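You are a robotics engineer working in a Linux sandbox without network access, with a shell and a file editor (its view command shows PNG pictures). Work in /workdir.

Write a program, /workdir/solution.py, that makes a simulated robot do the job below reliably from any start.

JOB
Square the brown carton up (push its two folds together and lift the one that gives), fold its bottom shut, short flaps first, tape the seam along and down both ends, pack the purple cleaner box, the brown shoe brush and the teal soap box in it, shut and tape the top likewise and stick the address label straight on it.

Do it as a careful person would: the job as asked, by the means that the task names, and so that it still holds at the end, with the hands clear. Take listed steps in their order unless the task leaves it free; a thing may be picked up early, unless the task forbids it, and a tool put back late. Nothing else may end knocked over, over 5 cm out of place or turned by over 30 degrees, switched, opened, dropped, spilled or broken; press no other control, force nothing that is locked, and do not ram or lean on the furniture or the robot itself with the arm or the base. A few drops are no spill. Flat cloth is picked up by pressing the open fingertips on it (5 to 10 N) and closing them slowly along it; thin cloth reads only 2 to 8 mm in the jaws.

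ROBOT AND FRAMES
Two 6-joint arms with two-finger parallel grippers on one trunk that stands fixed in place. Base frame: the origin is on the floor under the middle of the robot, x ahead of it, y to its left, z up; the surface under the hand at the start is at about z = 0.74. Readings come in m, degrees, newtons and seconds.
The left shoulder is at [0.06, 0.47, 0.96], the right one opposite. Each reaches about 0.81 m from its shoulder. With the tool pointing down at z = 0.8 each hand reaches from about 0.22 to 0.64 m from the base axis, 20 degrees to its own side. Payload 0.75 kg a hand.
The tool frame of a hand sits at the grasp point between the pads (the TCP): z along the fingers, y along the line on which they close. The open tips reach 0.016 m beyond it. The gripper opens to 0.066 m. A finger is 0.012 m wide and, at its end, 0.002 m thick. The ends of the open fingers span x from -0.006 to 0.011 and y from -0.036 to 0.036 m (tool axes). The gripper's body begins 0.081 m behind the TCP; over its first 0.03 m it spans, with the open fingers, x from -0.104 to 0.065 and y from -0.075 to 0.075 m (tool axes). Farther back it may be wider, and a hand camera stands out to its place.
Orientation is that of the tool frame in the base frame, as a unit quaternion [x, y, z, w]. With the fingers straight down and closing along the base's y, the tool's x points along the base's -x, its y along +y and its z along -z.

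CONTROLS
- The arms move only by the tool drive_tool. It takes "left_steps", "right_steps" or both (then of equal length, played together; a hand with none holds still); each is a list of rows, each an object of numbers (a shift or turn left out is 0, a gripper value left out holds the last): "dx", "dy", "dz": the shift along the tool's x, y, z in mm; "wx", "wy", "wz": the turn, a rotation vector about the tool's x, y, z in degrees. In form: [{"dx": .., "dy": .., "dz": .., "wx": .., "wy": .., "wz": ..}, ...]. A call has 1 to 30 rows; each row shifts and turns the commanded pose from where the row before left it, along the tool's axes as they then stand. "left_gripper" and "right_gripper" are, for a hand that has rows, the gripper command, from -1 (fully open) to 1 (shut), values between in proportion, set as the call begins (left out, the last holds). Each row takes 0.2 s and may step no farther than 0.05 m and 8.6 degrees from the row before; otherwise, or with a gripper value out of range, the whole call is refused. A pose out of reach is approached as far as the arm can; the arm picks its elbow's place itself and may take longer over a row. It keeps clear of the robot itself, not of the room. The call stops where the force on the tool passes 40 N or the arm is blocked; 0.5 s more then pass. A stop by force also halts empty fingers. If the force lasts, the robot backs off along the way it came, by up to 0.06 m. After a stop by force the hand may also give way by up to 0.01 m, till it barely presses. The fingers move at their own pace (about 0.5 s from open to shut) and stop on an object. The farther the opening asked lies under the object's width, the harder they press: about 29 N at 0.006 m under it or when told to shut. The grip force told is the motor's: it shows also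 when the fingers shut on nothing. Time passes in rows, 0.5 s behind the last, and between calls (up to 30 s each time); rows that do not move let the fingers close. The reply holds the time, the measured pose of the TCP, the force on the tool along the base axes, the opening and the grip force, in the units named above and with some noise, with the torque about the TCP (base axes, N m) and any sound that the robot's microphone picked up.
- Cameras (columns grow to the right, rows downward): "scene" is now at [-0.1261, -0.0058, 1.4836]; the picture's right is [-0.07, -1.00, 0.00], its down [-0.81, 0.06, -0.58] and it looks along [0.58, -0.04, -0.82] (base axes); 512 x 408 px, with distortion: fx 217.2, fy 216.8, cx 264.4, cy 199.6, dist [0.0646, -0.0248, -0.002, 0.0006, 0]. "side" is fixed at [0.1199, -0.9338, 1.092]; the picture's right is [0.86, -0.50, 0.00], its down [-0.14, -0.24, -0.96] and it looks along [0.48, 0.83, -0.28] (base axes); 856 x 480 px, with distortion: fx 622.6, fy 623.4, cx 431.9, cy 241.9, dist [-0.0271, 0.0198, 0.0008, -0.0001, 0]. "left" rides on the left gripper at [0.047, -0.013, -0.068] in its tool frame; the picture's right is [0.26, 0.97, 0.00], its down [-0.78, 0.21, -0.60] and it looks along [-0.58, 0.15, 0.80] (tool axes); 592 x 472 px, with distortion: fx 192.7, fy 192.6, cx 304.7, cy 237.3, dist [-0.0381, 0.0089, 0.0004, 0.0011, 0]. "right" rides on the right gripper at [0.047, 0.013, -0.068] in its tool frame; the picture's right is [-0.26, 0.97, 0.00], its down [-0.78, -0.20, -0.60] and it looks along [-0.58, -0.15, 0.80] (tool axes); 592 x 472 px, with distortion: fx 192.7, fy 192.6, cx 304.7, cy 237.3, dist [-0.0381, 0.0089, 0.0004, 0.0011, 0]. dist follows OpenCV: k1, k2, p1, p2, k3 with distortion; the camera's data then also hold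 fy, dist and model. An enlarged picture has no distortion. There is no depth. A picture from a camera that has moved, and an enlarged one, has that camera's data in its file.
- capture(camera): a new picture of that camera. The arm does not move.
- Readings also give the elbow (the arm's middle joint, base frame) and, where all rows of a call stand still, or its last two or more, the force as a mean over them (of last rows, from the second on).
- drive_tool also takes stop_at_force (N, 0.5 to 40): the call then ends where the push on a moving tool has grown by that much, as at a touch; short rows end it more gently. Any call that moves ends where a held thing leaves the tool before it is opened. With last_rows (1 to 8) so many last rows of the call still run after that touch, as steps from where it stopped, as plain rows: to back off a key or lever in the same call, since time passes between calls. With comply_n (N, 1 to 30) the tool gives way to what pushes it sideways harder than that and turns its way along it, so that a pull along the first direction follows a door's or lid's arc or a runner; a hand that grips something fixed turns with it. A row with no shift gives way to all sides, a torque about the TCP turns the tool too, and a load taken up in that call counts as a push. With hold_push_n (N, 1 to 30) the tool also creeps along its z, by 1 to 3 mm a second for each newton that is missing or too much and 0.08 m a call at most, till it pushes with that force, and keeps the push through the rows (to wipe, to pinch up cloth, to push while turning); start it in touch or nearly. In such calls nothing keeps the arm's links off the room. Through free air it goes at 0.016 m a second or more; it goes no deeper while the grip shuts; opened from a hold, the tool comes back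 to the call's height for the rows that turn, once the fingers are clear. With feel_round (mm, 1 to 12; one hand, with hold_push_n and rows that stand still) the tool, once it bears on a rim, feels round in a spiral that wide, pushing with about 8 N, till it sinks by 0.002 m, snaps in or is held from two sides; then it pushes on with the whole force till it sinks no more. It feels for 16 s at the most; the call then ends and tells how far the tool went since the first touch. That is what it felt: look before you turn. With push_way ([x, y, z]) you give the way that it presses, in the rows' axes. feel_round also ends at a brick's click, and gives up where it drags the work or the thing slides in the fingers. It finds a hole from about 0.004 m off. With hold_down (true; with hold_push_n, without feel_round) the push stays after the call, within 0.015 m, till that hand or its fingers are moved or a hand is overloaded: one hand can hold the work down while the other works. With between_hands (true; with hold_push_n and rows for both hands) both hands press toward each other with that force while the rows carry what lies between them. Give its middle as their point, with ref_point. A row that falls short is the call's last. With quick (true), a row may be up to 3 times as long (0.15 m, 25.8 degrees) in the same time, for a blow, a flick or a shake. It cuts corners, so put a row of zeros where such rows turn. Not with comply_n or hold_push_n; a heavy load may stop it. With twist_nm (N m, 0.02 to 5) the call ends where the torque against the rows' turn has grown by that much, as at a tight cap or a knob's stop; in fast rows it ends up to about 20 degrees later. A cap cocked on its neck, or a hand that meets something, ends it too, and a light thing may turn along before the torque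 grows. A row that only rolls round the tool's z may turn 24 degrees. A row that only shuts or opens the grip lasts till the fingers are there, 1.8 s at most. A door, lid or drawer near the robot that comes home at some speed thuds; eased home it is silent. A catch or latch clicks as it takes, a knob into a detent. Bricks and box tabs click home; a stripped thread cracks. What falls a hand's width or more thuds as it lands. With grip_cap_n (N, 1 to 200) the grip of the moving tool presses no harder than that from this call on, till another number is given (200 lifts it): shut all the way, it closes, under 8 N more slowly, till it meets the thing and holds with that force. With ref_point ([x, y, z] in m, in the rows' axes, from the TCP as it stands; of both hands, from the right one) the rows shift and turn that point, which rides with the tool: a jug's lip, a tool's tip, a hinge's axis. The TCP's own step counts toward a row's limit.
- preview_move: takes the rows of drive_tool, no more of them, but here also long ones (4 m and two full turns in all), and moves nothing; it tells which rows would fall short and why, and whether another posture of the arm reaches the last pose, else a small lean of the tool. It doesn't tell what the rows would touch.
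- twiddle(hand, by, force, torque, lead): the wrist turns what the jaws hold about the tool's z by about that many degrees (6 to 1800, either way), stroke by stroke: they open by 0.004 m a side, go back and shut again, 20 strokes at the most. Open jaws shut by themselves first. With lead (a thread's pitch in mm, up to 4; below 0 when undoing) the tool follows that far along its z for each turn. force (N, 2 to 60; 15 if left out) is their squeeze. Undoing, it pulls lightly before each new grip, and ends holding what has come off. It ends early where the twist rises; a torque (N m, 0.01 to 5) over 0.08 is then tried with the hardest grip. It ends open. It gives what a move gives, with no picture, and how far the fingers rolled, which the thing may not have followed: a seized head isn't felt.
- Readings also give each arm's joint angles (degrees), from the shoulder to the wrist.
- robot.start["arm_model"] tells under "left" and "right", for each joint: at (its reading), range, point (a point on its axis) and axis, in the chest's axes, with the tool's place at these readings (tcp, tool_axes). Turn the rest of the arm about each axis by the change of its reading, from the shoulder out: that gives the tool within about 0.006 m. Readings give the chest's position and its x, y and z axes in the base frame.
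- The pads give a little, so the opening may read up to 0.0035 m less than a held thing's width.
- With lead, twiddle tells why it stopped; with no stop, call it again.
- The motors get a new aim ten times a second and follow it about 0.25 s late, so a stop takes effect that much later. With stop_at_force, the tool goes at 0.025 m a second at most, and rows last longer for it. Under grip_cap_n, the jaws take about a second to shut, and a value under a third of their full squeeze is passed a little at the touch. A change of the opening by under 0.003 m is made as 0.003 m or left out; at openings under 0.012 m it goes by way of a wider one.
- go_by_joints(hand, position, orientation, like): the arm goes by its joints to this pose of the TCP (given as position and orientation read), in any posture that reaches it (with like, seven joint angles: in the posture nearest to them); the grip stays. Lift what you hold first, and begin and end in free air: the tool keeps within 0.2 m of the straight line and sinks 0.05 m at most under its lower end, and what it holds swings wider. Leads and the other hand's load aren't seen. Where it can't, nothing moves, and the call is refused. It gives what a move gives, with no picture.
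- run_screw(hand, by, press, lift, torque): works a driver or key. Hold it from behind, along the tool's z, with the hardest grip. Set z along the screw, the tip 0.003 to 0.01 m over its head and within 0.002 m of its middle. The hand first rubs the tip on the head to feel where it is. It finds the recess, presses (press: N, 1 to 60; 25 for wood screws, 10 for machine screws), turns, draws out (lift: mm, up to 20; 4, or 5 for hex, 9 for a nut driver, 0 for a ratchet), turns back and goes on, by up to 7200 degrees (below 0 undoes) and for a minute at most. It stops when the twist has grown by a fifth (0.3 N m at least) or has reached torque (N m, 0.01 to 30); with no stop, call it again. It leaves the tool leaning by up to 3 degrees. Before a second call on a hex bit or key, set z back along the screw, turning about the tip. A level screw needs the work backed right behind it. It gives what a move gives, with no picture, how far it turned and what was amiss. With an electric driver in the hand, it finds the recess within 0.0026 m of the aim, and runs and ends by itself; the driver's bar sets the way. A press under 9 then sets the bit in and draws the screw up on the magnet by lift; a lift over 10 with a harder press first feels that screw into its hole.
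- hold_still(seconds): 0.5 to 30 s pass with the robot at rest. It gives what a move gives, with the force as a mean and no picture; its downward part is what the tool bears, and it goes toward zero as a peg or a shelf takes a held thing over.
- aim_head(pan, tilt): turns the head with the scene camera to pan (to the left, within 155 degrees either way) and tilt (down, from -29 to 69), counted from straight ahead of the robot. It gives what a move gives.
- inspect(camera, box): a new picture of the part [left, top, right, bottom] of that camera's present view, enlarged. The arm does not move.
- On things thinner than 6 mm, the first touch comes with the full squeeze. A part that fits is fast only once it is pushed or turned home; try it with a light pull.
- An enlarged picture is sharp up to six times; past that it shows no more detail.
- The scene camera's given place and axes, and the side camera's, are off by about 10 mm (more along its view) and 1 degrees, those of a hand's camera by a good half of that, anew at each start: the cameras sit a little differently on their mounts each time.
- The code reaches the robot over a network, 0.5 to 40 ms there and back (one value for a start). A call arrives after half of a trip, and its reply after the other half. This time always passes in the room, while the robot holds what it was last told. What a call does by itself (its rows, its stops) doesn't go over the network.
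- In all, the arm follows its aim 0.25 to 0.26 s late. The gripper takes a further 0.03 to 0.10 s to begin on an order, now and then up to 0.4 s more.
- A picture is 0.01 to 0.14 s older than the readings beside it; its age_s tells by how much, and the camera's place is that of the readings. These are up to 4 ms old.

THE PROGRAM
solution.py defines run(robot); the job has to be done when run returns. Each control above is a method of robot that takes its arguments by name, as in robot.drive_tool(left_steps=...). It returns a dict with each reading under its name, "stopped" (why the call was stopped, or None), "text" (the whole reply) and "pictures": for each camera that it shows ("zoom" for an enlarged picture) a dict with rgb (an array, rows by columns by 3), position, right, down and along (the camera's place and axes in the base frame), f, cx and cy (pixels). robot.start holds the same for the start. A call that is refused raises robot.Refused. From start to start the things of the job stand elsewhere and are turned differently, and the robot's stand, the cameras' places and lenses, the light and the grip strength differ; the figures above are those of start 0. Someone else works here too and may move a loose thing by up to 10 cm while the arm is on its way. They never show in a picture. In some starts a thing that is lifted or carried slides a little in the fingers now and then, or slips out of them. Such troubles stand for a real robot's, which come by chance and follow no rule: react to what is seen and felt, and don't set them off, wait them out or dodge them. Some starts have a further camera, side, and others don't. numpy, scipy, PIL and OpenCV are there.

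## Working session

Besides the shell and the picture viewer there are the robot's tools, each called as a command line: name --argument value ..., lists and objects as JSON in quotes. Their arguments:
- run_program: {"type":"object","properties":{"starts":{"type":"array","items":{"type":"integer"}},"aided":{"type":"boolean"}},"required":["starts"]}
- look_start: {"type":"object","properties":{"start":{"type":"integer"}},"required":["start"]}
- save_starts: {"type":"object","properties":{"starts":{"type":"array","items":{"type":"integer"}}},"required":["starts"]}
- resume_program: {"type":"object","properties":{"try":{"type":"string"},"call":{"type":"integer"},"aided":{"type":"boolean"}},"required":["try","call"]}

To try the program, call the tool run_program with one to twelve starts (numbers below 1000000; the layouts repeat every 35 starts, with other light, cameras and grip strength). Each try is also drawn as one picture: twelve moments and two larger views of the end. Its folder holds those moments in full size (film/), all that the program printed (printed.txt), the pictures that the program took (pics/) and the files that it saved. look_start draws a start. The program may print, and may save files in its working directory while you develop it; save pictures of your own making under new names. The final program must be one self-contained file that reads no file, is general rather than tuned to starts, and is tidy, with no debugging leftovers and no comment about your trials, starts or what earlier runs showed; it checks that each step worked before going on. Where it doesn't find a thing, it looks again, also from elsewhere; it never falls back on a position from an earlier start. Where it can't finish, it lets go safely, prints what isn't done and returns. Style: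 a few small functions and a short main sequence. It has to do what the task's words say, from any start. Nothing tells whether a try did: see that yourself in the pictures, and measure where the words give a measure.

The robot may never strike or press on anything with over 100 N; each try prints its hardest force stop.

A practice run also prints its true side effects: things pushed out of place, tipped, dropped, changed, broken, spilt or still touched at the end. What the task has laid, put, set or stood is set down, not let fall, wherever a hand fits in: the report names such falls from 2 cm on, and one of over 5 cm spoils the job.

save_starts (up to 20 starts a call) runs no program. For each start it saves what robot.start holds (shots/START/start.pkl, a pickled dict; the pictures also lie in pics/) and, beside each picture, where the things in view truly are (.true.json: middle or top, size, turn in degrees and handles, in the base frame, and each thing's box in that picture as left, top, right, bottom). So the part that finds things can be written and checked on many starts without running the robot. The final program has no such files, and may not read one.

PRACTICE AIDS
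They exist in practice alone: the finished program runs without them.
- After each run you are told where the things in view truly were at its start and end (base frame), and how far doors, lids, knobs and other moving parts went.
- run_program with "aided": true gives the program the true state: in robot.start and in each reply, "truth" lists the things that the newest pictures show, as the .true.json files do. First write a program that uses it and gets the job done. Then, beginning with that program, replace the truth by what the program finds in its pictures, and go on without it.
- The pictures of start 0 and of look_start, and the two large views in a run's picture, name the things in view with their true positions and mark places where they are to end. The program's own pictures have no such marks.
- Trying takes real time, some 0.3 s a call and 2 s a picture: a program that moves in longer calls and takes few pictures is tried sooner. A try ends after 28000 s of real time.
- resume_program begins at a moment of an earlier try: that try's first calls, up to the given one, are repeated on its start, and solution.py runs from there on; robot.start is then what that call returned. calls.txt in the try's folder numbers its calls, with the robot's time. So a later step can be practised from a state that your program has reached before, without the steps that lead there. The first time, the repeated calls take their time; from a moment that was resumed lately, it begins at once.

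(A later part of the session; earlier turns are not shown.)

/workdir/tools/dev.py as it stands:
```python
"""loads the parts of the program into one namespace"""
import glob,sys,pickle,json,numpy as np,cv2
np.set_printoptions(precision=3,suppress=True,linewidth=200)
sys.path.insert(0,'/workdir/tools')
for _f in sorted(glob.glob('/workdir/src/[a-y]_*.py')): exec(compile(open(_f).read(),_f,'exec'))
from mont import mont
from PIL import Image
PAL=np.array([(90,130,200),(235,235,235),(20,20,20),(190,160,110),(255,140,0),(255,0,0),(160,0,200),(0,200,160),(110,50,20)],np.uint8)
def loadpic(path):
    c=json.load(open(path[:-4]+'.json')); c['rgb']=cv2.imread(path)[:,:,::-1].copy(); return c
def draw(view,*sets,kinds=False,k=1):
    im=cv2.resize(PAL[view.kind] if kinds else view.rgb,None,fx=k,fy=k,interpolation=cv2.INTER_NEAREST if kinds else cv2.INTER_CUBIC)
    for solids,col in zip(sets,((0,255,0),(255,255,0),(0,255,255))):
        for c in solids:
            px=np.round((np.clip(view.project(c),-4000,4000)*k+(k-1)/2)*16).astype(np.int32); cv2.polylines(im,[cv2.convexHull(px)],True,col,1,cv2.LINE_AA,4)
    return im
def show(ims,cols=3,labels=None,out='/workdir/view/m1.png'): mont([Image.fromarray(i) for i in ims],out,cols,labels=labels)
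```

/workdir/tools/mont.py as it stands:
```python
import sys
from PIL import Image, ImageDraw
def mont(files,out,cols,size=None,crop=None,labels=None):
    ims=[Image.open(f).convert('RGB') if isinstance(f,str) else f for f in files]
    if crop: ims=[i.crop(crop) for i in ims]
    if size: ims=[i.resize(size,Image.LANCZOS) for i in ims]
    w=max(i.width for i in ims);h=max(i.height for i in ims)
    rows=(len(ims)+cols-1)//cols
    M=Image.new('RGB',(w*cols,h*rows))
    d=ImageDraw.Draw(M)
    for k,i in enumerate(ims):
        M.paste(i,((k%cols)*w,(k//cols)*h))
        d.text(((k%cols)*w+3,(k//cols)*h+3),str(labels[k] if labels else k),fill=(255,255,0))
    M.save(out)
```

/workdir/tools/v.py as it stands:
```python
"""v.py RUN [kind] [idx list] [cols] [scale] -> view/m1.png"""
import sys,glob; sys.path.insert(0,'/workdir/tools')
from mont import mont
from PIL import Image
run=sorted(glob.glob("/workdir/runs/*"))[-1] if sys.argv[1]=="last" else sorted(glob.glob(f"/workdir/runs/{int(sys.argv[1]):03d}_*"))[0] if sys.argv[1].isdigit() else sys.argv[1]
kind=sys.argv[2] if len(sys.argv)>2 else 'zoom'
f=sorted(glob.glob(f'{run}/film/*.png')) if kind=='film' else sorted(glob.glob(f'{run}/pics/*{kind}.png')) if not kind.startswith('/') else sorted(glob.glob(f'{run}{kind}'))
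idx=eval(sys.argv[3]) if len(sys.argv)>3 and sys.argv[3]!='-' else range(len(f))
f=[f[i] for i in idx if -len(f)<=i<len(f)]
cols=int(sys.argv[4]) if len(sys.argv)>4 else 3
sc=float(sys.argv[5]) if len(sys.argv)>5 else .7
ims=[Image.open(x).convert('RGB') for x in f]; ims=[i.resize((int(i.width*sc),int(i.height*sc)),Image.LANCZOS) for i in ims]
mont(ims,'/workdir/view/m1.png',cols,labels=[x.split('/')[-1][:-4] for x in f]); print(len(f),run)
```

```bash
cd /workdir; sed -n 1,60p tools/mock.py | cut -c1-220; sed -n 1,213p src/j_fold.py
```

```text
from dev import *
import dev,inspect,collections
L=pickle.load(open('layouts.pkl','rb'))
def layout(s):
    o={k:(getattr(dev,v[0])(**v[1]) if isinstance(v,tuple) else v) for k,v in L[s].items()}
    if o['label'].x-.045-o['edge']<.235 or s in(5,7): o['edge']-=.05
    if s==5: o['gun']=Gun(.424,-.369,-7)
    if o['y0']<0 or s==21: o['y0']=min(.3,max(.1,o['gun'].y+.68))
    return o
def surf(solids):
    out=[]
    for c in solids:
        o,a,b,d=c[0],c[4]-c[0],c[2]-c[0],c[1]-c[0]
        g=cuboid(*[np.linspace(0,1,2+int(np.linalg.norm(e)/.012)) for e in(a,b,d)]); out.append(o+g@np.array([a,b,d]))
    return np.vstack(out)
def handpts(w): return np.vstack([cuboid((-.004,.009),(-w/2-.002,w/2+.002),(.016,)),cuboid((-.024,.028),(-w/2-.025,w/2+.025),(-.039,)),cuboid((-.03,0,.03),np.linspace(-.075,.075,5),(-.081,-.11)),cuboid((-.11,-.07,.062),(
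GUNP=np.vstack([np.vstack(np.linspace(HANDLE[:4],HANDLE[4:],8)),ROLL[::2],NOSE[::4],cuboid((.128,),(-.023,),(-.025,.025))])
class MRig(Rig):
    def __init__(s,o):
        s.o=o; s.heard=[]; s.t=0; s.w={LEFT:OPEN,RIGHT:OPEN}; s.log=[]; s.gun=None
        s.arms={h:Arm(h,{f'{h}_joint angles':np.insert(inverse(h,REST[h]),2,0)}) for h in SIDE}
    def joints(s,h): return s.arms[h].joints
    def width(s,h): return s.w[h]
    def touch(s,w): s.move(w); s.t+=4; return {h:0 for h in w}
    def holds(s): return True
    def wait(s,t): s.t+=t
    def grip(s,w):
        s.t+=1.1; s.w.update(w)
        if RIGHT in w and w[RIGHT]>0: s.gun=None
    def take(s,hands,a,b):
        s.grip({h:(a+b)/2+.004*(b>.02) for h in hands})
        if a==.016: s.gun=gun_in_tool(SAG,0,.004,0,.006)
    def jump(s,h,p,flipped=False): s.arms[h].joints=inverse(h,p,flipped=flipped); s.t+=3
    def follow(s,paths,jaws,settle):
        s.w.update(jaws or {}); n=max(map(len,paths.values())); s.t+=.2*n+.5+.7*settle; s.heard+=['rip','rip','snap']; job=s.job
        fr=[f for f in inspect.stack(0)[1:9]]; kind=fr[0].function; where=[f'{f.function}:{f.lineno}' for f in fr[1:] if f.function not in('approach','carry_to','roll','hover','swing','attempt','<module>','att')][:1]
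        o=s.o; P={}
        if job.carton: P['carton']=surf(job.carton.solids())
        P['feeder']=o['label'].with_feeder() if 'label' not in where[0] else Thing(*o['label'].at(.038)[:2],o['label'].yaw,(.118,.12,.075)).points(); P['leaflet']=cuboid((0,),np.arange(-.45,.05,.02)+o['y0']-.2,np.arange(
        if s.gun is None and job.gun: P['gun']=job.gun.points()
        if job.clutter is not None: P['clutter']=job.clutter
        if job.goods: P['goods']=np.vstack([g.points() for g in job.goods.values()])
        m=collections.defaultdict(lambda:9)
        for i in range(1,n):
            pose={h:forward(h,paths[h][i] if h in paths else s.arms[h].joints) for h in SIDE}; hp={h:handpts(s.w[h])@pose[h][1].T+pose[h][0] for h in SIDE}
            if s.gun: G=(GUNP@s.gun[1].T+s.gun[0])@pose[RIGHT][1].T+pose[RIGHT][0]
            for h in paths:
                for k,p in P.items(): m[k+h[0]]=min(m[k+h[0]],hand_clearance(pose[h],s.w[h],p))
                on=hp[h][hp[h][:,0]>o['edge']]
                if len(on): m['table'+h[0]]=min(m['table'+h[0]],on[:,2].min()-TABLE)
                x,_,z=pose[h][0]-pose[h][1][:,2]*.12; m['platform'+h[0]]=min(m['platform'+h[0]],math.hypot(max(x-.17,0),max(z-.83,0))-.075)
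                m['limit'+h[0]]=min(m['limit'+h[0]],room(paths[h][i])/1000+.001)
                m['step'+h[0]]=min(m['step'+h[0]],.03-np.abs(paths[h][i]-paths[h][i-1]).max()/1000)
                if h==RIGHT and s.gun:
                    for k,p in P.items(): m[k+'G']=min(m[k+'G'],np.sqrt(((G[:,None]-p[None,::2])**2).sum(2).min())-.007)
            m['hands']=min(m['hands'],min(hand_clearance(pose[LEFT],s.w[LEFT],hp[RIGHT]),hand_clearance(pose[RIGHT],s.w[RIGHT],hp[LEFT]))-.012)
            if s.gun: m['gunleft']=min(m['gunleft'],hand_clearance(pose[LEFT],s.w[LEFT],G))
        for h,p in paths.items(): s.arms[h].joints=p[-1]
        s.log.append((where[0],kind,n,dict(m),{h:p[-1] for h,p in paths.items()},s.t))
class MEyes:


# ------------------------------------------------------------------ folding, turning and opening the flaps

SHORT, LONG = {LEFT: "near", RIGHT: "far"}, {LEFT: "left", RIGHT: "right"}


def cradle(box, flap, angle, radius, off, tilt):
    """The upper of two open fingers on a flap; the lower one is outside the wall."""
    point, inward = box.on_flap(flap, angle, radius, off)
    x = np.cross(UP, inward)
    return by_tip(point - (inward * cos(tilt) + UP * sin(tilt)) * OPEN / 2, frame(tilted(inward, tilt), -x * np.sign(x[0])))


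def outward(box, waypoint, by, flaps=LONG):
    """A waypoint with each hand shifted away from its flap's side of the carton."""
    return {hand: shifted(pose, -box.on_flap(flaps[hand], 0, 0, 0)[1] * by) for hand, pose in waypoint.items()}


def creasing(box, angle):
    radius, off, tilt = (np.interp(angle, (0, 60, 90, 120, 152), values) for values in (
        (.052, .045, .042, .045, .054), (.005, .005, .001, -.003, -.014), (40, 37, 35, 31, 27)))
    return both(lambda hand: cradle(box, SHORT[hand], angle, radius, off, tilt))


def crease_bottom(job):
    """Folds both short flaps far into the carton at once, so that they stay shut and it does not tip."""
    rig = job.rig
    rig.move(outward(job.carton, rig.poses(), .05, SHORT), jaws=dict.fromkeys(SIDE, OPEN))
    box = job.approach(job.carton, lambda b: raised(outward(b, creasing(b, -15), .025, SHORT), .06))
    rig.move(creasing(box, -15), settle=True)
    rig.move(*(creasing(box, angle) for angle in np.linspace(0, 152, 9)), step=.015)
    jammed = max(map(rig.lag, SIDE)) > .03
    rig.wait(9)
    out = creasing(box, 90)
    rig.move(creasing(box, 130), creasing(box, 100), raised(out, .03), raised(outward(box, out, .04, SHORT), .14),
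             step=.03)
    job.find_carton(replace(box, near=95, far=95))
    if jammed:
        raise Failed("the short flaps did not fold in")


def on_long_flaps(box):
    """Both hands pinching the upright long flaps from above."""
    u = heading(box.yaw)[0]
    return {LEFT: by_tip(box.at(-.05, .077, box.middle + .096), frame(tilted(u, 32), -u)),
            RIGHT: by_tip(box.at(.05, -.077, box.middle + .096), frame(-UP, u))}


def turn_to_work(job):
    """Carries the carton to the work spot and turns its seam to where the gun can follow it."""
    rig, spot = job.rig, work_spot(job, legs=True)
    if job.find_carton().is_at(spot, .015, 7):
        return
    box = job.approach(job.carton, lambda b: raised(on_long_flaps(b), .06), jaws=dict.fromkeys(SIDE, .04), settle=True)
    rig.move(on_long_flaps(box), step=.02, settle=True)
    rig.take(SIDE, .001, .014)
    job.put_back = lambda: rig.move(raised(rig.poses(), -.015), step=.006)
    rig.move(*(raised(on_long_flaps(box.toward(spot, part)), .018) for part in np.linspace(0, 1, 8)), step=.025,
             settle=True)
    rig.move(raised(on_long_flaps(spot), .001), step=.006)
    job.put_back = None
    rig.grip(dict.fromkeys(SIDE, .04))
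    rig.move(raised(on_long_flaps(spot), .06), step=.025)
    if not job.find_carton(box.toward(spot, 1)).is_at(spot, .025, 10):
        raise Failed("the carton is not at the work spot")


def folding(box, angle, hands=SIDE, radius=None):
    """The hands on the long flaps; at 90 and beyond they hold them shut."""
    radius = radius or np.interp(angle, (20, 60, 90), (.058, .05, .044))
    off = np.interp(angle, (90, 100), (.005, -.012))
    return {hand: cradle(box, LONG[hand], min(angle, 90), radius, off, np.interp(angle, (0, 70), (45, 38)))
            for hand in hands}


def holding_down(box):
    """The left hand keeping its flap shut, and the carton from sliding."""
    return pushing(folding(box, 91, [LEFT], .034), -17 * UP)


def hold_shut(job, box):
    """Presses both long flaps shut; then the left hand makes room for the gun, and the right one leaves."""
    rig = job.rig
    rig.move(folding(box, 75), folding(box, 90), folding(box, 100), step=.01)
    if max(map(rig.lag, SIDE)) > .026:
        raise Failed("the long flaps do not shut")
    rig.wait(5)
    rig.move(holding_down(box), step=.006)
    rig.move(folding(box, 70, [RIGHT]), folding(box, 30, [RIGHT], .09), backed(folding(box, 30, [RIGHT], .09), .06))
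    job.find_carton(replace(box, near=90, far=90, left=90, right=50))


def shut_long_flaps(job):
    """Folds the long flaps over short ones that stay down by themselves."""
    rig = job.rig
    rig.move(outward(job.carton, rig.poses(), .05), jaws=dict.fromkeys(SIDE, OPEN))
    box = job.approach(job.carton, lambda b: folding(b, -30, radius=.15))
    rig.move(folding(box, -18), settle=True)
    rig.move(*(folding(box, angle) for angle in (5, 20, 40, 60)), step=.013)
    hold_shut(job, box)


def spit(box, height, angle, half):
    """Both open hands end-on against the long walls, with the carton turned over by this angle."""
    w = heading(box.yaw)[1]
    middle = box.at(z=TABLE + height) - turn(-w * angle) @ UP * .016

    def pose(hand):
        x = turn(-w * (angle + 15 * SIDE[hand])) @ UP
        lean = 11 * x[2]
        return by_tip(middle + SIDE[hand] * w * half, frame(-SIDE[hand] * w * cos(lean) - x * sin(lean), x))

    return both(pose)


def squeezing(box, height, angle):
    w, touching = heading(box.yaw)[1], spit(box, height, angle, .079)
    return both(lambda hand: pushing(touching, -SIDE[hand] * w * 15)[hand])


def turn_over(job):
    """Squeezes the carton between the hands and rolls it onto its taped bottom."""
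    if not job.carton.legs:
        return
    rig, spot, height = job.rig, work_spot(job, legs=False), job.carton.middle - TABLE
    box = job.approach(job.carton, lambda b: spit(b, height + .1, 0, .115), jaws=dict.fromkeys(SIDE, OPEN))
    rig.move(spit(box, height, 0, .1), settle=True)
    rig.move(squeezing(box, height, 0), step=.006)
    angles = np.linspace(0, 180, 13)
    heights = np.interp(angles, (0, 25, 110, 145, 180), (.145, .195, .195, .16, .09))
    rig.move(*(squeezing(box.toward(spot, min(1, angle / 70)), height, angle) for angle, height in zip(angles, heights)),
             step=.02)
    job.carton = spot
    with suppress(Stopped):
        rig.move(squeezing(spot, .072, 180), step=.015)
        rig.move(squeezing(spot, .056, 180), step=.004)
    rig.move(spit(spot, .056, 180, .092), spit(spot, .13, 180, .098), spit(spot, .2, 180, .12), step=.025)
    job.find_carton(spot)


def spreading(box, angle):
    def pose(hand):
        point, inward = box.on_flap(LONG[hand], angle, .05, np.interp(angle, (-50, 0), (-.006, -.036)))
        return by_tip(point - SIDE[hand] * heading(box.yaw)[0] * .02, frame(tilted(inward, 20), inward))

    return both(pose)


def open_top(job):
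    """Bends both long top flaps outward, to let the hand in."""
    rig = job.rig
    box = job.approach(job.carton, lambda b: raised(spreading(b, 0), .07), jaws=dict.fromkeys(SIDE, 0))
    rig.move(spreading(box, 0), settle=True)
    rig.move(*(spreading(box, angle) for angle in np.linspace(0, -95, 8)), step=.018)
    rig.wait(3)
    rig.move(spreading(box, -60), raised(spreading(box, -50), .12))
    rig.swing({RIGHT: (vec(.3, box.y - .3, 1.0), DOWN)})
    box = job.find_carton(replace(box, left=-45, right=-45))
    if max(box.left, box.right) > -25:
        raise Failed("the long flaps did not stay open")


def on_short_flaps(box, angle):
    """The shut fingers on the short top flaps, each hand leaning to its own side."""
    w, off = heading(box.yaw)[1], np.interp(angle, (60, 115), (.005, -.002))

    def pose(hand, tilt, off):
        point, inward = box.on_flap(SHORT[hand], angle, .052, off)
        x = SIDE[hand] * w
        return leaning(hand, by_tip(point, frame(tilted(inward, tilt) * cos(20) - x * sin(20), x)))

    return {LEFT: pose(LEFT, np.interp(angle, (0, 90), (35, 28)), off),
            RIGHT: pose(RIGHT, 0, off + np.interp(angle, (0, 60), (.008, 0)))}


def crease_top(job):
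    rig = job.rig
    box = job.approach(job.carton, lambda b: raised(outward(b, on_short_flaps(b, -15), .02, SHORT), .06),
                       jaws=dict.fromkeys(SIDE, 0))
    rig.move(on_short_flaps(box, -15), settle=True)
    rig.move(*(on_short_flaps(box, angle) for angle in np.linspace(0, 115, 7)), step=.015)
    rig.wait(6)
    rig.move(on_short_flaps(box, 90), raised(on_short_flaps(box, 80), .06), step=.03)
    box = job.find_carton(replace(box, near=68, far=68))
    if min(box.near, box.far) < 35:
        raise Failed("the short flaps did not fold in")


def wedge(box):
    """The open right hand holding both short top flaps down: one with its far tip, one with its near finger."""
    u, w = heading(box.yaw)
    R = turn(u * 8) @ frame(tilted(u, 28), w)
    pose = by_tip(box.at(.055, -.025, box.middle + .044) - R[:, 1] * np.sign(R[:, 1] @ u) * OPEN / 2, R)
    return {RIGHT: rolled_within(RIGHT, pose, -163, 0)}


def shut_top(job):
    """Folds the left long flap over the short ones while they are held down, then the right one."""
    rig, box = job.rig, job.find_carton()
    if box.left > 0:
        return shut_long_flaps(job)
    rig.move(outward(box, outward(box, raised(rig.poses(), .02), .04), .02, SHORT))
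    rig.swing(folding(box, -55, [LEFT], .17), jaws={LEFT: OPEN})
    box = job.approach(box, lambda b: raised(wedge(b), .07), jaws={RIGHT: OPEN})
    rig.move(folding(box, -72, [LEFT], .11) | raised(wedge(box), .04), settle=True)
    rig.move(raised(wedge(box), -.006), step=.008)
    rig.move(*(folding(box, angle, [LEFT]) for angle in (-60, -40, -20, 0, 20, 40, 55)), step=.016)
    rig.move(*(outward(box, backed(wedge(box), back), out) for back, out in ((.06, .01), (.13, .05))), step=.025)
    rig.swing(folding(box, -45, [RIGHT], .17))
    rig.move(folding(box, -72, [RIGHT], .11))
    rig.move(*(folding(box, angle, [RIGHT]) for angle in (-60, -40, -20, 0, 20, 40, 55)), step=.02)
    hold_shut(job, box)
```

```bash
cd /workdir/runs; for s in 0 14; do echo "--- $s"; grep -E "gun cap|left the tool|take_gun:6|tape gun \(" 084_start$s/log.txt | cut -c1-130; done; grep -h -A12 "^END" 084_start0/log.txt 084_start14/log.txt | grep -i "gun" | cut -c1-300; grep -B12 -m1 "left the tool" 081_start1/log.txt | cut -c1-150;  ls 084_start0; cat 084_start0/printed.txt | head
```

```text
--- 0
     find pic25 survey:14 tape gun (0.466 -0.580 10) err[-8  4] -0 z0.769 tilt0 0.1s
     find pic52 take_gun:2 tape gun (0.466 -0.580 10) err[-8  4] -0 z0.769 tilt0 0.1s
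 218  326.2 take_gun:6           d3  R[-1 -1 -1] w22 F9 
     gun cap4 sag17 skew-4 roller[0.189 0.013 0.052] [-7  0 -1]
     gun cap5 sag20 skew-4 roller[0.187 0.014 0.06 ] [ 3 -1  3]
     gun cap6 sag19 skew-4 roller[0.187 0.015 0.057] [ 3 -3  3]
     gun cap7 sag15 skew0 roller[0.189 0.029 0.047] [3 0 1]
     gun cap8 sag14 skew0 roller[0.189 0.029 0.039] [ 3 -3  4]
     gun cap9 sag11 skew1 roller[0.191 0.033 0.03 ] [ 1 -3  4]
 271  375.8 far_end:3            d4  R[1 0 6] w0 F1 heard: thud stopped in row 4 (right hand): the held thing left the tool
!! seal_bottom: stopped in row 4 (right hand): the held thing left the tool; the commanded po
--- 14
     find pic25 survey:14 tape gun (0.475 -0.584 20) err[-6  7] -0 z0.769 tilt0 0.1s
     find pic50 take_gun:2 tape gun (0.473 -0.583 20) err[-8  8] 0 z0.769 tilt0 0.2s
 197  287.2 take_gun:6           d3  R[-1  0  0] w22 F9 
 198  289.6 take_gun:8           d11 R[  2   1 -99] w0 F2 stopped in row 7 (right hand): the held thing left the tool
!! seal_bottom: stopped in row 7 (right hand): the held thing left the tool; the commanded po
     find pic53 take_gun:2 tape gun (0.475 -0.595 22) err[-8  8] -0 z0.769 tilt0 0.3s
 224  329.4 take_gun:6           d3  R[ 0  0 -1] w22 F3 
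     gun cap4 sag27 skew-3 roller[0.188 0.024 0.077] [11  4  1]
     gun cap5 sag30 skew-2 roller[0.184 0.027 0.084] [  3 -14 -10]
     gun cap6 sag30 skew-2 roller[0.183 0.026 0.085] [  2 -14  -9]
     gun cap7 sag30 skew-2 roller[0.182 0.028 0.082] [  1 -14  -8]
     gun cap8 sag30 skew-2 roller[0.183 0.029 0.083] [  1 -15  -8]
     gun cap9 sag30 skew-2 roller[0.182 0.028 0.084] [  1 -15  -9]
     gun cap10 sag30 skew-2 roller[0.183 0.029 0.084] [  2 -14 -10]
     gun cap11 sag31 skew-2 roller[0.182 0.027 0.085] [  3 -13  -8]
     gun cap12 sag32 skew-2 roller[0.181 0.027 0.088] [10  2  3]
     find pic83 take_gun:2 tape gun (0.456 -0.579 20) err[-8  9] 0 z0.769 tilt0 0.3s
     find pic84 take_gun:2 tape gun (0.457 -0.579 20) err[-7  9] 1 z0.769 tilt0 0.2s
 323  447.2 take_gun:6           d3  R[2 0 0] w22 F7 
     gun cap13 sag16 skew-3 roller[0.198 0.023 0.045] [12  6  0]
     gun cap14 sag17 skew-2 roller[0.198 0.026 0.047] [  4 -12 -15]
     gun cap15 sag14 skew0 roller[0.203 0.036 0.031] [ -5 -21 -13]
     gun cap16 sag14 skew0 roller[0.203 0.036 0.032] [ -4 -20 -14]
     gun cap17 sag16 skew-2 roller[0.203 0.028 0.042] [ -1 -17 -14]
     gun cap18 sag25 skew-1 roller[0.194 0.032 0.068] [  1 -19  -5]
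     gun cap19 sag25 skew-1 roller[0.195 0.031 0.068] [  4 -18  -3]
     gun cap20 sag24 skew-0 roller[0.196 0.035 0.061] [ -4 -21  -6]
     gun cap21 sag23 skew-0 roller[0.197 0.036 0.058] [ -5 -22  -7]
     gun cap22 sag23 skew-0 roller[0.197 0.035 0.059] [ -6 -22  -7]
     gun cap23 sag26 skew-0 roller[0.193 0.034 0.069] [ -3 -19  -9]
     gun cap24 sag26 skew-1 roller[0.194 0.032 0.072] [  2 -17  -3]
     gun cap25 sag25 skew4 roller[0.192 0.049 0.065] [  5 -16  -4]
     gun cap26 sag28 skew3 roller[0.188 0.046 0.07 ] [ -6 -24  -5]
     gun cap27 sag28 skew3 roller[0.189 0.046 0.068] [ -6 -24  -5]
 463  587.3 lay_gun_down:6       d30 R[13 33 59] w0 F5 heard: thud stopped in row 26 (right hand): the held thing left the tool
!! seal_bottom: stopped in row 26 (right hand): the held thing left the tool; the commanded p
 388  521.9 open_top:7           d6  L[-1  1  2] w0 F7 R[-1 -2  0] w0 F8 
 389  526.3 open_top:8           d19 R[ 0 -1  1] w0 F11 
     find pic117 open_top:9 carton (0.343 -0.070 -19) near2 far1 left-44 right-46 err[-1  0  0] | c[ 0.344 -0.07   0.787] yaw-20.0 uz0.00 vz1.00 th90 
== 9 pack after call 390 t=526.3 real 660
 391  529.8 take_good:8          d14 L[-1  0  1] w60 F7 
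     find pic118 take_good:8 cleaner box (0.483 0.300 0) err[-7  0] 2 z0.761 tilt0 0.1s
 393  531.0 take_good:13         d3  L[-1 -1  2] w60 F6 
 394  531.8 take_good:13         d1  L[-2  0 -3] w60 F6 
 395  532.5 take_good:13         d1  L[ 0  0 -3] w60 F9 
 396  533.8 take_good:14         d4  L[2 1 2] w60 F7 
 397  534.6 take_good:14         d1  L[ 0  0 -1] w60 F6 
 398  535.9 take_good:15         d3  L[ 0 -1 -2] w41 F10 
 399  538.1 take_good:17         d7  L[ -1  -2 -38] w0 F1 stopped in row 6 (left hand): the held thing left the tool
calls.txt
data.pkl
film
film.png
finds.pkl
lines.pkl
log.txt
pics
printed.txt
solution.py
states.pkl
park: stopped in row 7 (left hand): the force on the tool passed its limit at 40 N (the re
seal_bottom: stopped in row 4 (right hand): the held thing left the tool; the commanded po
seal_bottom: the tape gun is not to be seen
seal_bottom: the tape gun is not to be seen
Not done: shut and tape the bottom; turn it over; open the top; pack the cleaner box; pack
```

```bash
cd /workdir/tools; grep -A3 "far_end:2  " ../runs/084_start5/log.txt | grep "gun cap" | cut -c1-80; ls ../runs/084_start5/pics/*right.png | wc -l;  python v.py /workdir/runs/084_start5 right "[5,6,11,12]" 2 1.2
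```

```text
     gun cap9 sag37 skew2 roller[0.16  0.037 0.109] [-3 -4  2]
     gun cap14 sag32 skew5 roller[0.17  0.052 0.091] [-4 -3  1]
     gun cap17 sag35 skew-4 roller[0.171 0.022 0.101] [-3 -4  4]
     gun cap28 sag43 skew0 roller[0.148 0.033 0.124] [-2 -3  3]
31
4 /workdir/runs/084_start5
```

```bash
cd /workdir/tools; python v.py /workdir/runs/084_start5 right "[7,8,12,13]" 2 1.2
```

```text
4 /workdir/runs/084_start5
```

View /workdir/view/m1.png

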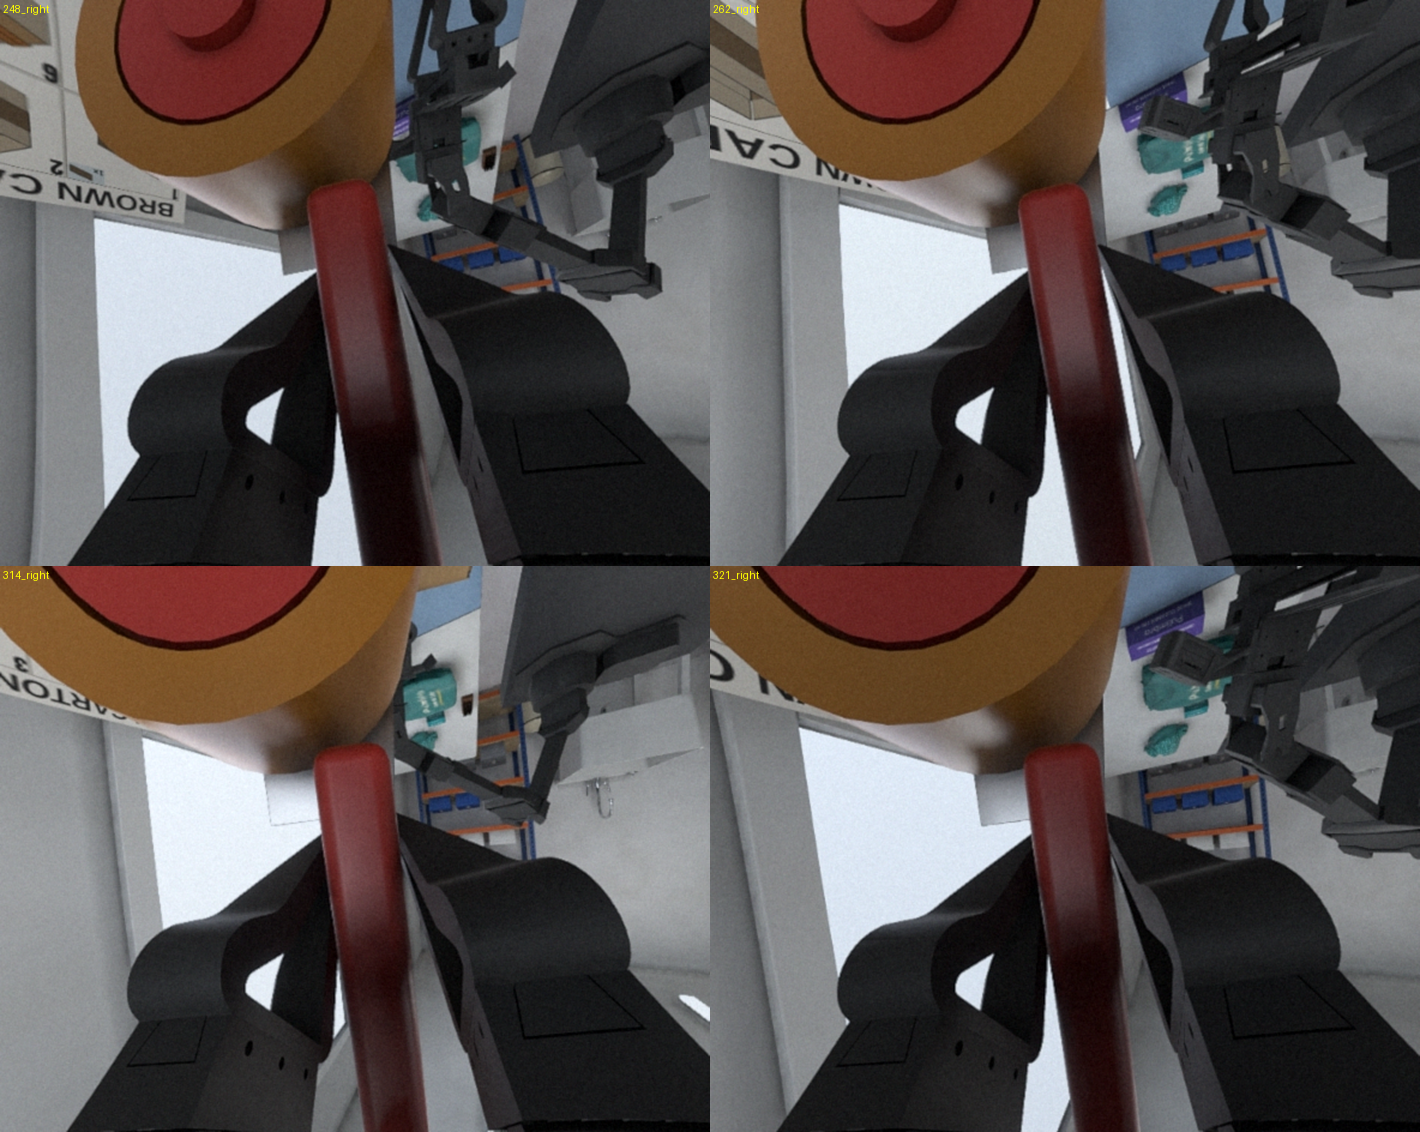

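```bash
cd /workdir; cat src/c_view.py; cat tools/dev.py | head -40 | cut -c1-240; cat tools/ed.py
```

```text
# ------------------------------------------------------------------ pictures

MAT, PALE, DARK, CARD, TAPE, RED, PURPLE, TEAL, WOOD = range(9)
HUES = {MAT: (-.15, .155), PALE: (0, .02), CARD: (.195, -.305), TAPE: (.42, -.72), RED: (1.0, -.05),
        PURPLE: (.07, .36), TEAL: (-.46, .05), WOOD: (.31, -.13)}    # log(red/green), log(blue/green)
WHITE_OVER_MAT = vec(1.77, 1.52, 1.30)


def white_of(rgb, otherwise):
    """How a white surface shows in this picture, judged by the blue mat."""
    r, g, b = cv2.blur(rgb, (5, 5)).reshape(-1, 3).T.astype(float)
    blue = (b > r * 1.17) & (b > g * 1.03) & (g > r * 1.06) & (g < r * 1.45) & (b > 85)
    if blue.mean() < .03:
        return otherwise
    return np.median(np.stack([r, g, b], 1)[blue], 0) * WHITE_OVER_MAT


def disc(radius):
    return cv2.getStructuringElement(cv2.MORPH_ELLIPSE, (2 * max(1, round(radius)) + 1,) * 2)


class View:
    """A picture with its camera and the kind of colour of each pixel."""

    def __init__(self, picture, white=vec(220, 220, 220)):
        self.rgb = picture["rgb"]
        self.origin = vec(*picture["position"])
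        self.axes = np.column_stack([picture[k] for k in ("right", "down", "along")])
        self.focal = vec(picture["f"], picture.get("fy", picture["f"]))
        self.centre = vec(picture["cx"], picture["cy"])
        self.size = vec(*self.rgb.shape[1::-1])
        if picture.get("dist") is not None:
            K = np.array([[self.focal[0], 0, self.centre[0]], [0, self.focal[1], self.centre[1]], [0, 0, 1]])
            self.rgb = cv2.undistort(self.rgb, K, vec(*picture["dist"]))
        self.white = white_of(self.rgb, white)
        colour = (cv2.GaussianBlur(self.rgb.astype(np.float32), (0, 0), .9) + 2) / self.white
        self.light = colour.mean(2)
        self.hue = np.log(colour[..., ::2] / colour[..., 1:2])
        away = [((self.hue - h) ** 2).sum(2) for h in HUES.values()]
        self.kind = np.array(list(HUES))[np.argmin(away, 0)]
        self.kind[(self.kind == WOOD) & (self.light > .45)] = CARD
        for kind, least in ((PALE, .52), (MAT, .34)):
            self.kind[(self.kind == kind) & (self.light < least)] = DARK
        self.kind[self.light < .08] = DARK

    def corrected(self, fix):
        """This view with its camera shifted by fix[:3] and turned by fix[3:]."""
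        view = copy.copy(self)
        view.origin, view.axes = self.origin + fix[:3], turn(fix[3:]) @ self.axes
        return view

    def project(self, points):
        seen = (points - self.origin) @ self.axes
        return seen[..., :2] / np.maximum(seen[..., 2:], .005) * self.focal + self.centre

    def scale(self, point):
        """Pixels to the metre at this point."""
        return self.focal[0] / max((point - self.origin) @ self.axes[:, 2], .03)

    def on_level(self, pixel, z):
        ray = self.axes @ np.append((pixel - self.centre) / self.focal, 1)
        return self.origin + ray * (z - self.origin[2]) / ray[2]

    def sample(self, image, points):
        columns, rows = np.clip(np.round(self.project(points)), 0, self.size - 1).astype(int).T
        return image[rows, columns].T

    def votes(self, pro, contra, fill=0):
        """+1 where the colour speaks for a thing, -1 where against it, 0 where it may be hidden."""
        yes = np.isin(self.kind, pro).astype(np.uint8)
        yes = cv2.morphologyEx(yes, cv2.MORPH_CLOSE, disc(fill)) if fill else yes
        return np.where(yes, 1, -1 * np.isin(self.kind, contra)).astype(np.float32)

    def outline(self, solids):
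        """The silhouette of some convex solids, each given by its corners."""
        mask = np.zeros(self.kind.shape, np.uint8)
        for corners in solids:
            pixels = np.round(np.clip(self.project(corners), -4000, 4000) * 16).astype(np.int32)
            cv2.fillConvexPoly(mask, cv2.convexHull(pixels), 1, cv2.LINE_8, 4)
        return mask

    def score(self, votes, solids):
        return cv2.sumElems(votes * self.outline(solids))[0]


def climb(score, start, steps, rounds=5):
    """Pattern search for the highest score, with steps that halve from round to round."""
    x, best, steps = vec(*start), score(vec(*start)), np.diag(vec(*steps))
    for _ in range(rounds):
        for _ in range(20):
            before = x
            for step in steps:
                for sign in (1, -1):
                    value = score(x + sign * step)
                    if value > best:
                        x, best = x + sign * step, value
                        break
            if x is before:
                break
            stride = x - before
            while (value := score(x + stride)) > best:
                x, best = x + stride, value
        steps = steps / 2
    return x


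def best_shift(votes, template, reach):
    """The shift in pixels, up to reach, at which the template gathers the most votes, and their sum."""
    left, top, width, height = cv2.boundingRect((template != 0).astype(np.uint8))
    if not width:
        return vec(0, 0), 0
    reach = int(reach)
    area = np.pad(votes, reach)[top:top + height + 2 * reach, left:left + width + 2 * reach]
    match = cv2.matchTemplate(area, template[top:top + height, left:left + width].astype(np.float32), cv2.TM_CCORR)
    _, best, _, at = cv2.minMaxLoc(match)
    return vec(*at) - reach, best
"""loads the parts of the program into one namespace"""
import glob,sys,pickle,json,numpy as np,cv2
np.set_printoptions(precision=3,suppress=True,linewidth=200)
sys.path.insert(0,'/workdir/tools')
for _f in sorted(glob.glob('/workdir/src/[a-y]_*.py')): exec(compile(open(_f).read(),_f,'exec'))
from mont import mont
from PIL import Image
PAL=np.array([(90,130,200),(235,235,235),(20,20,20),(190,160,110),(255,140,0),(255,0,0),(160,0,200),(0,200,160),(110,50,20)],np.uint8)
def loadpic(path):
    c=json.load(open(path[:-4]+'.json')); c['rgb']=cv2.imread(path)[:,:,::-1].copy(); return c
def draw(view,*sets,kinds=False,k=1):
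    im=cv2.resize(PAL[view.kind] if kinds else view.rgb,None,fx=k,fy=k,interpolation=cv2.INTER_NEAREST if kinds else cv2.INTER_CUBIC)
    for solids,col in zip(sets,((0,255,0),(255,255,0),(0,255,255))):
        for c in solids:
            px=np.round((np.clip(view.project(c),-4000,4000)*k+(k-1)/2)*16).astype(np.int32); cv2.polylines(im,[cv2.convexHull(px)],True,col,1,cv2.LINE_AA,4)
    return im
def show(ims,cols=3,labels=None,out='/workdir/view/m1.png'): mont([Image.fromarray(i) for i in ims],out,cols,labels=labels)
def sub(f,a,b,n=1):
    f='/workdir/src/'+f if '/' not in f else f
    import glob; f=glob.glob(f+'*')[0] if not f.endswith('.py') else f
    s=open(f).read(); assert s.count(a)==n,(f,a,s.count(a)); open(f,'w').write(s.replace(a,b))
def func(f,name,new):
    """replaces a top-level def/class (or a method, if name has leading spaces)"""
    import glob,re; f=glob.glob('/workdir/src/'+f+'*')[0]; s=open(f).read(); ind=len(name)-len(name.lstrip()); name=name.strip()
    m=re.search(r'^'+' '*ind+r'(def|class) '+name+r'\b',s,re.M); assert m,name
    e=re.search(r'\n+(?= {0,%d}\S)'%ind,s[m.end():]); end=m.end()+e.start() if e else len(s.rstrip('\n'))
    if new: s=s[:m.start()]+new.strip('\n')+s[end:]
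    else: s=s[:m.start()]+s[end:].lstrip('\n')
    open(f,'w').write(s)
```

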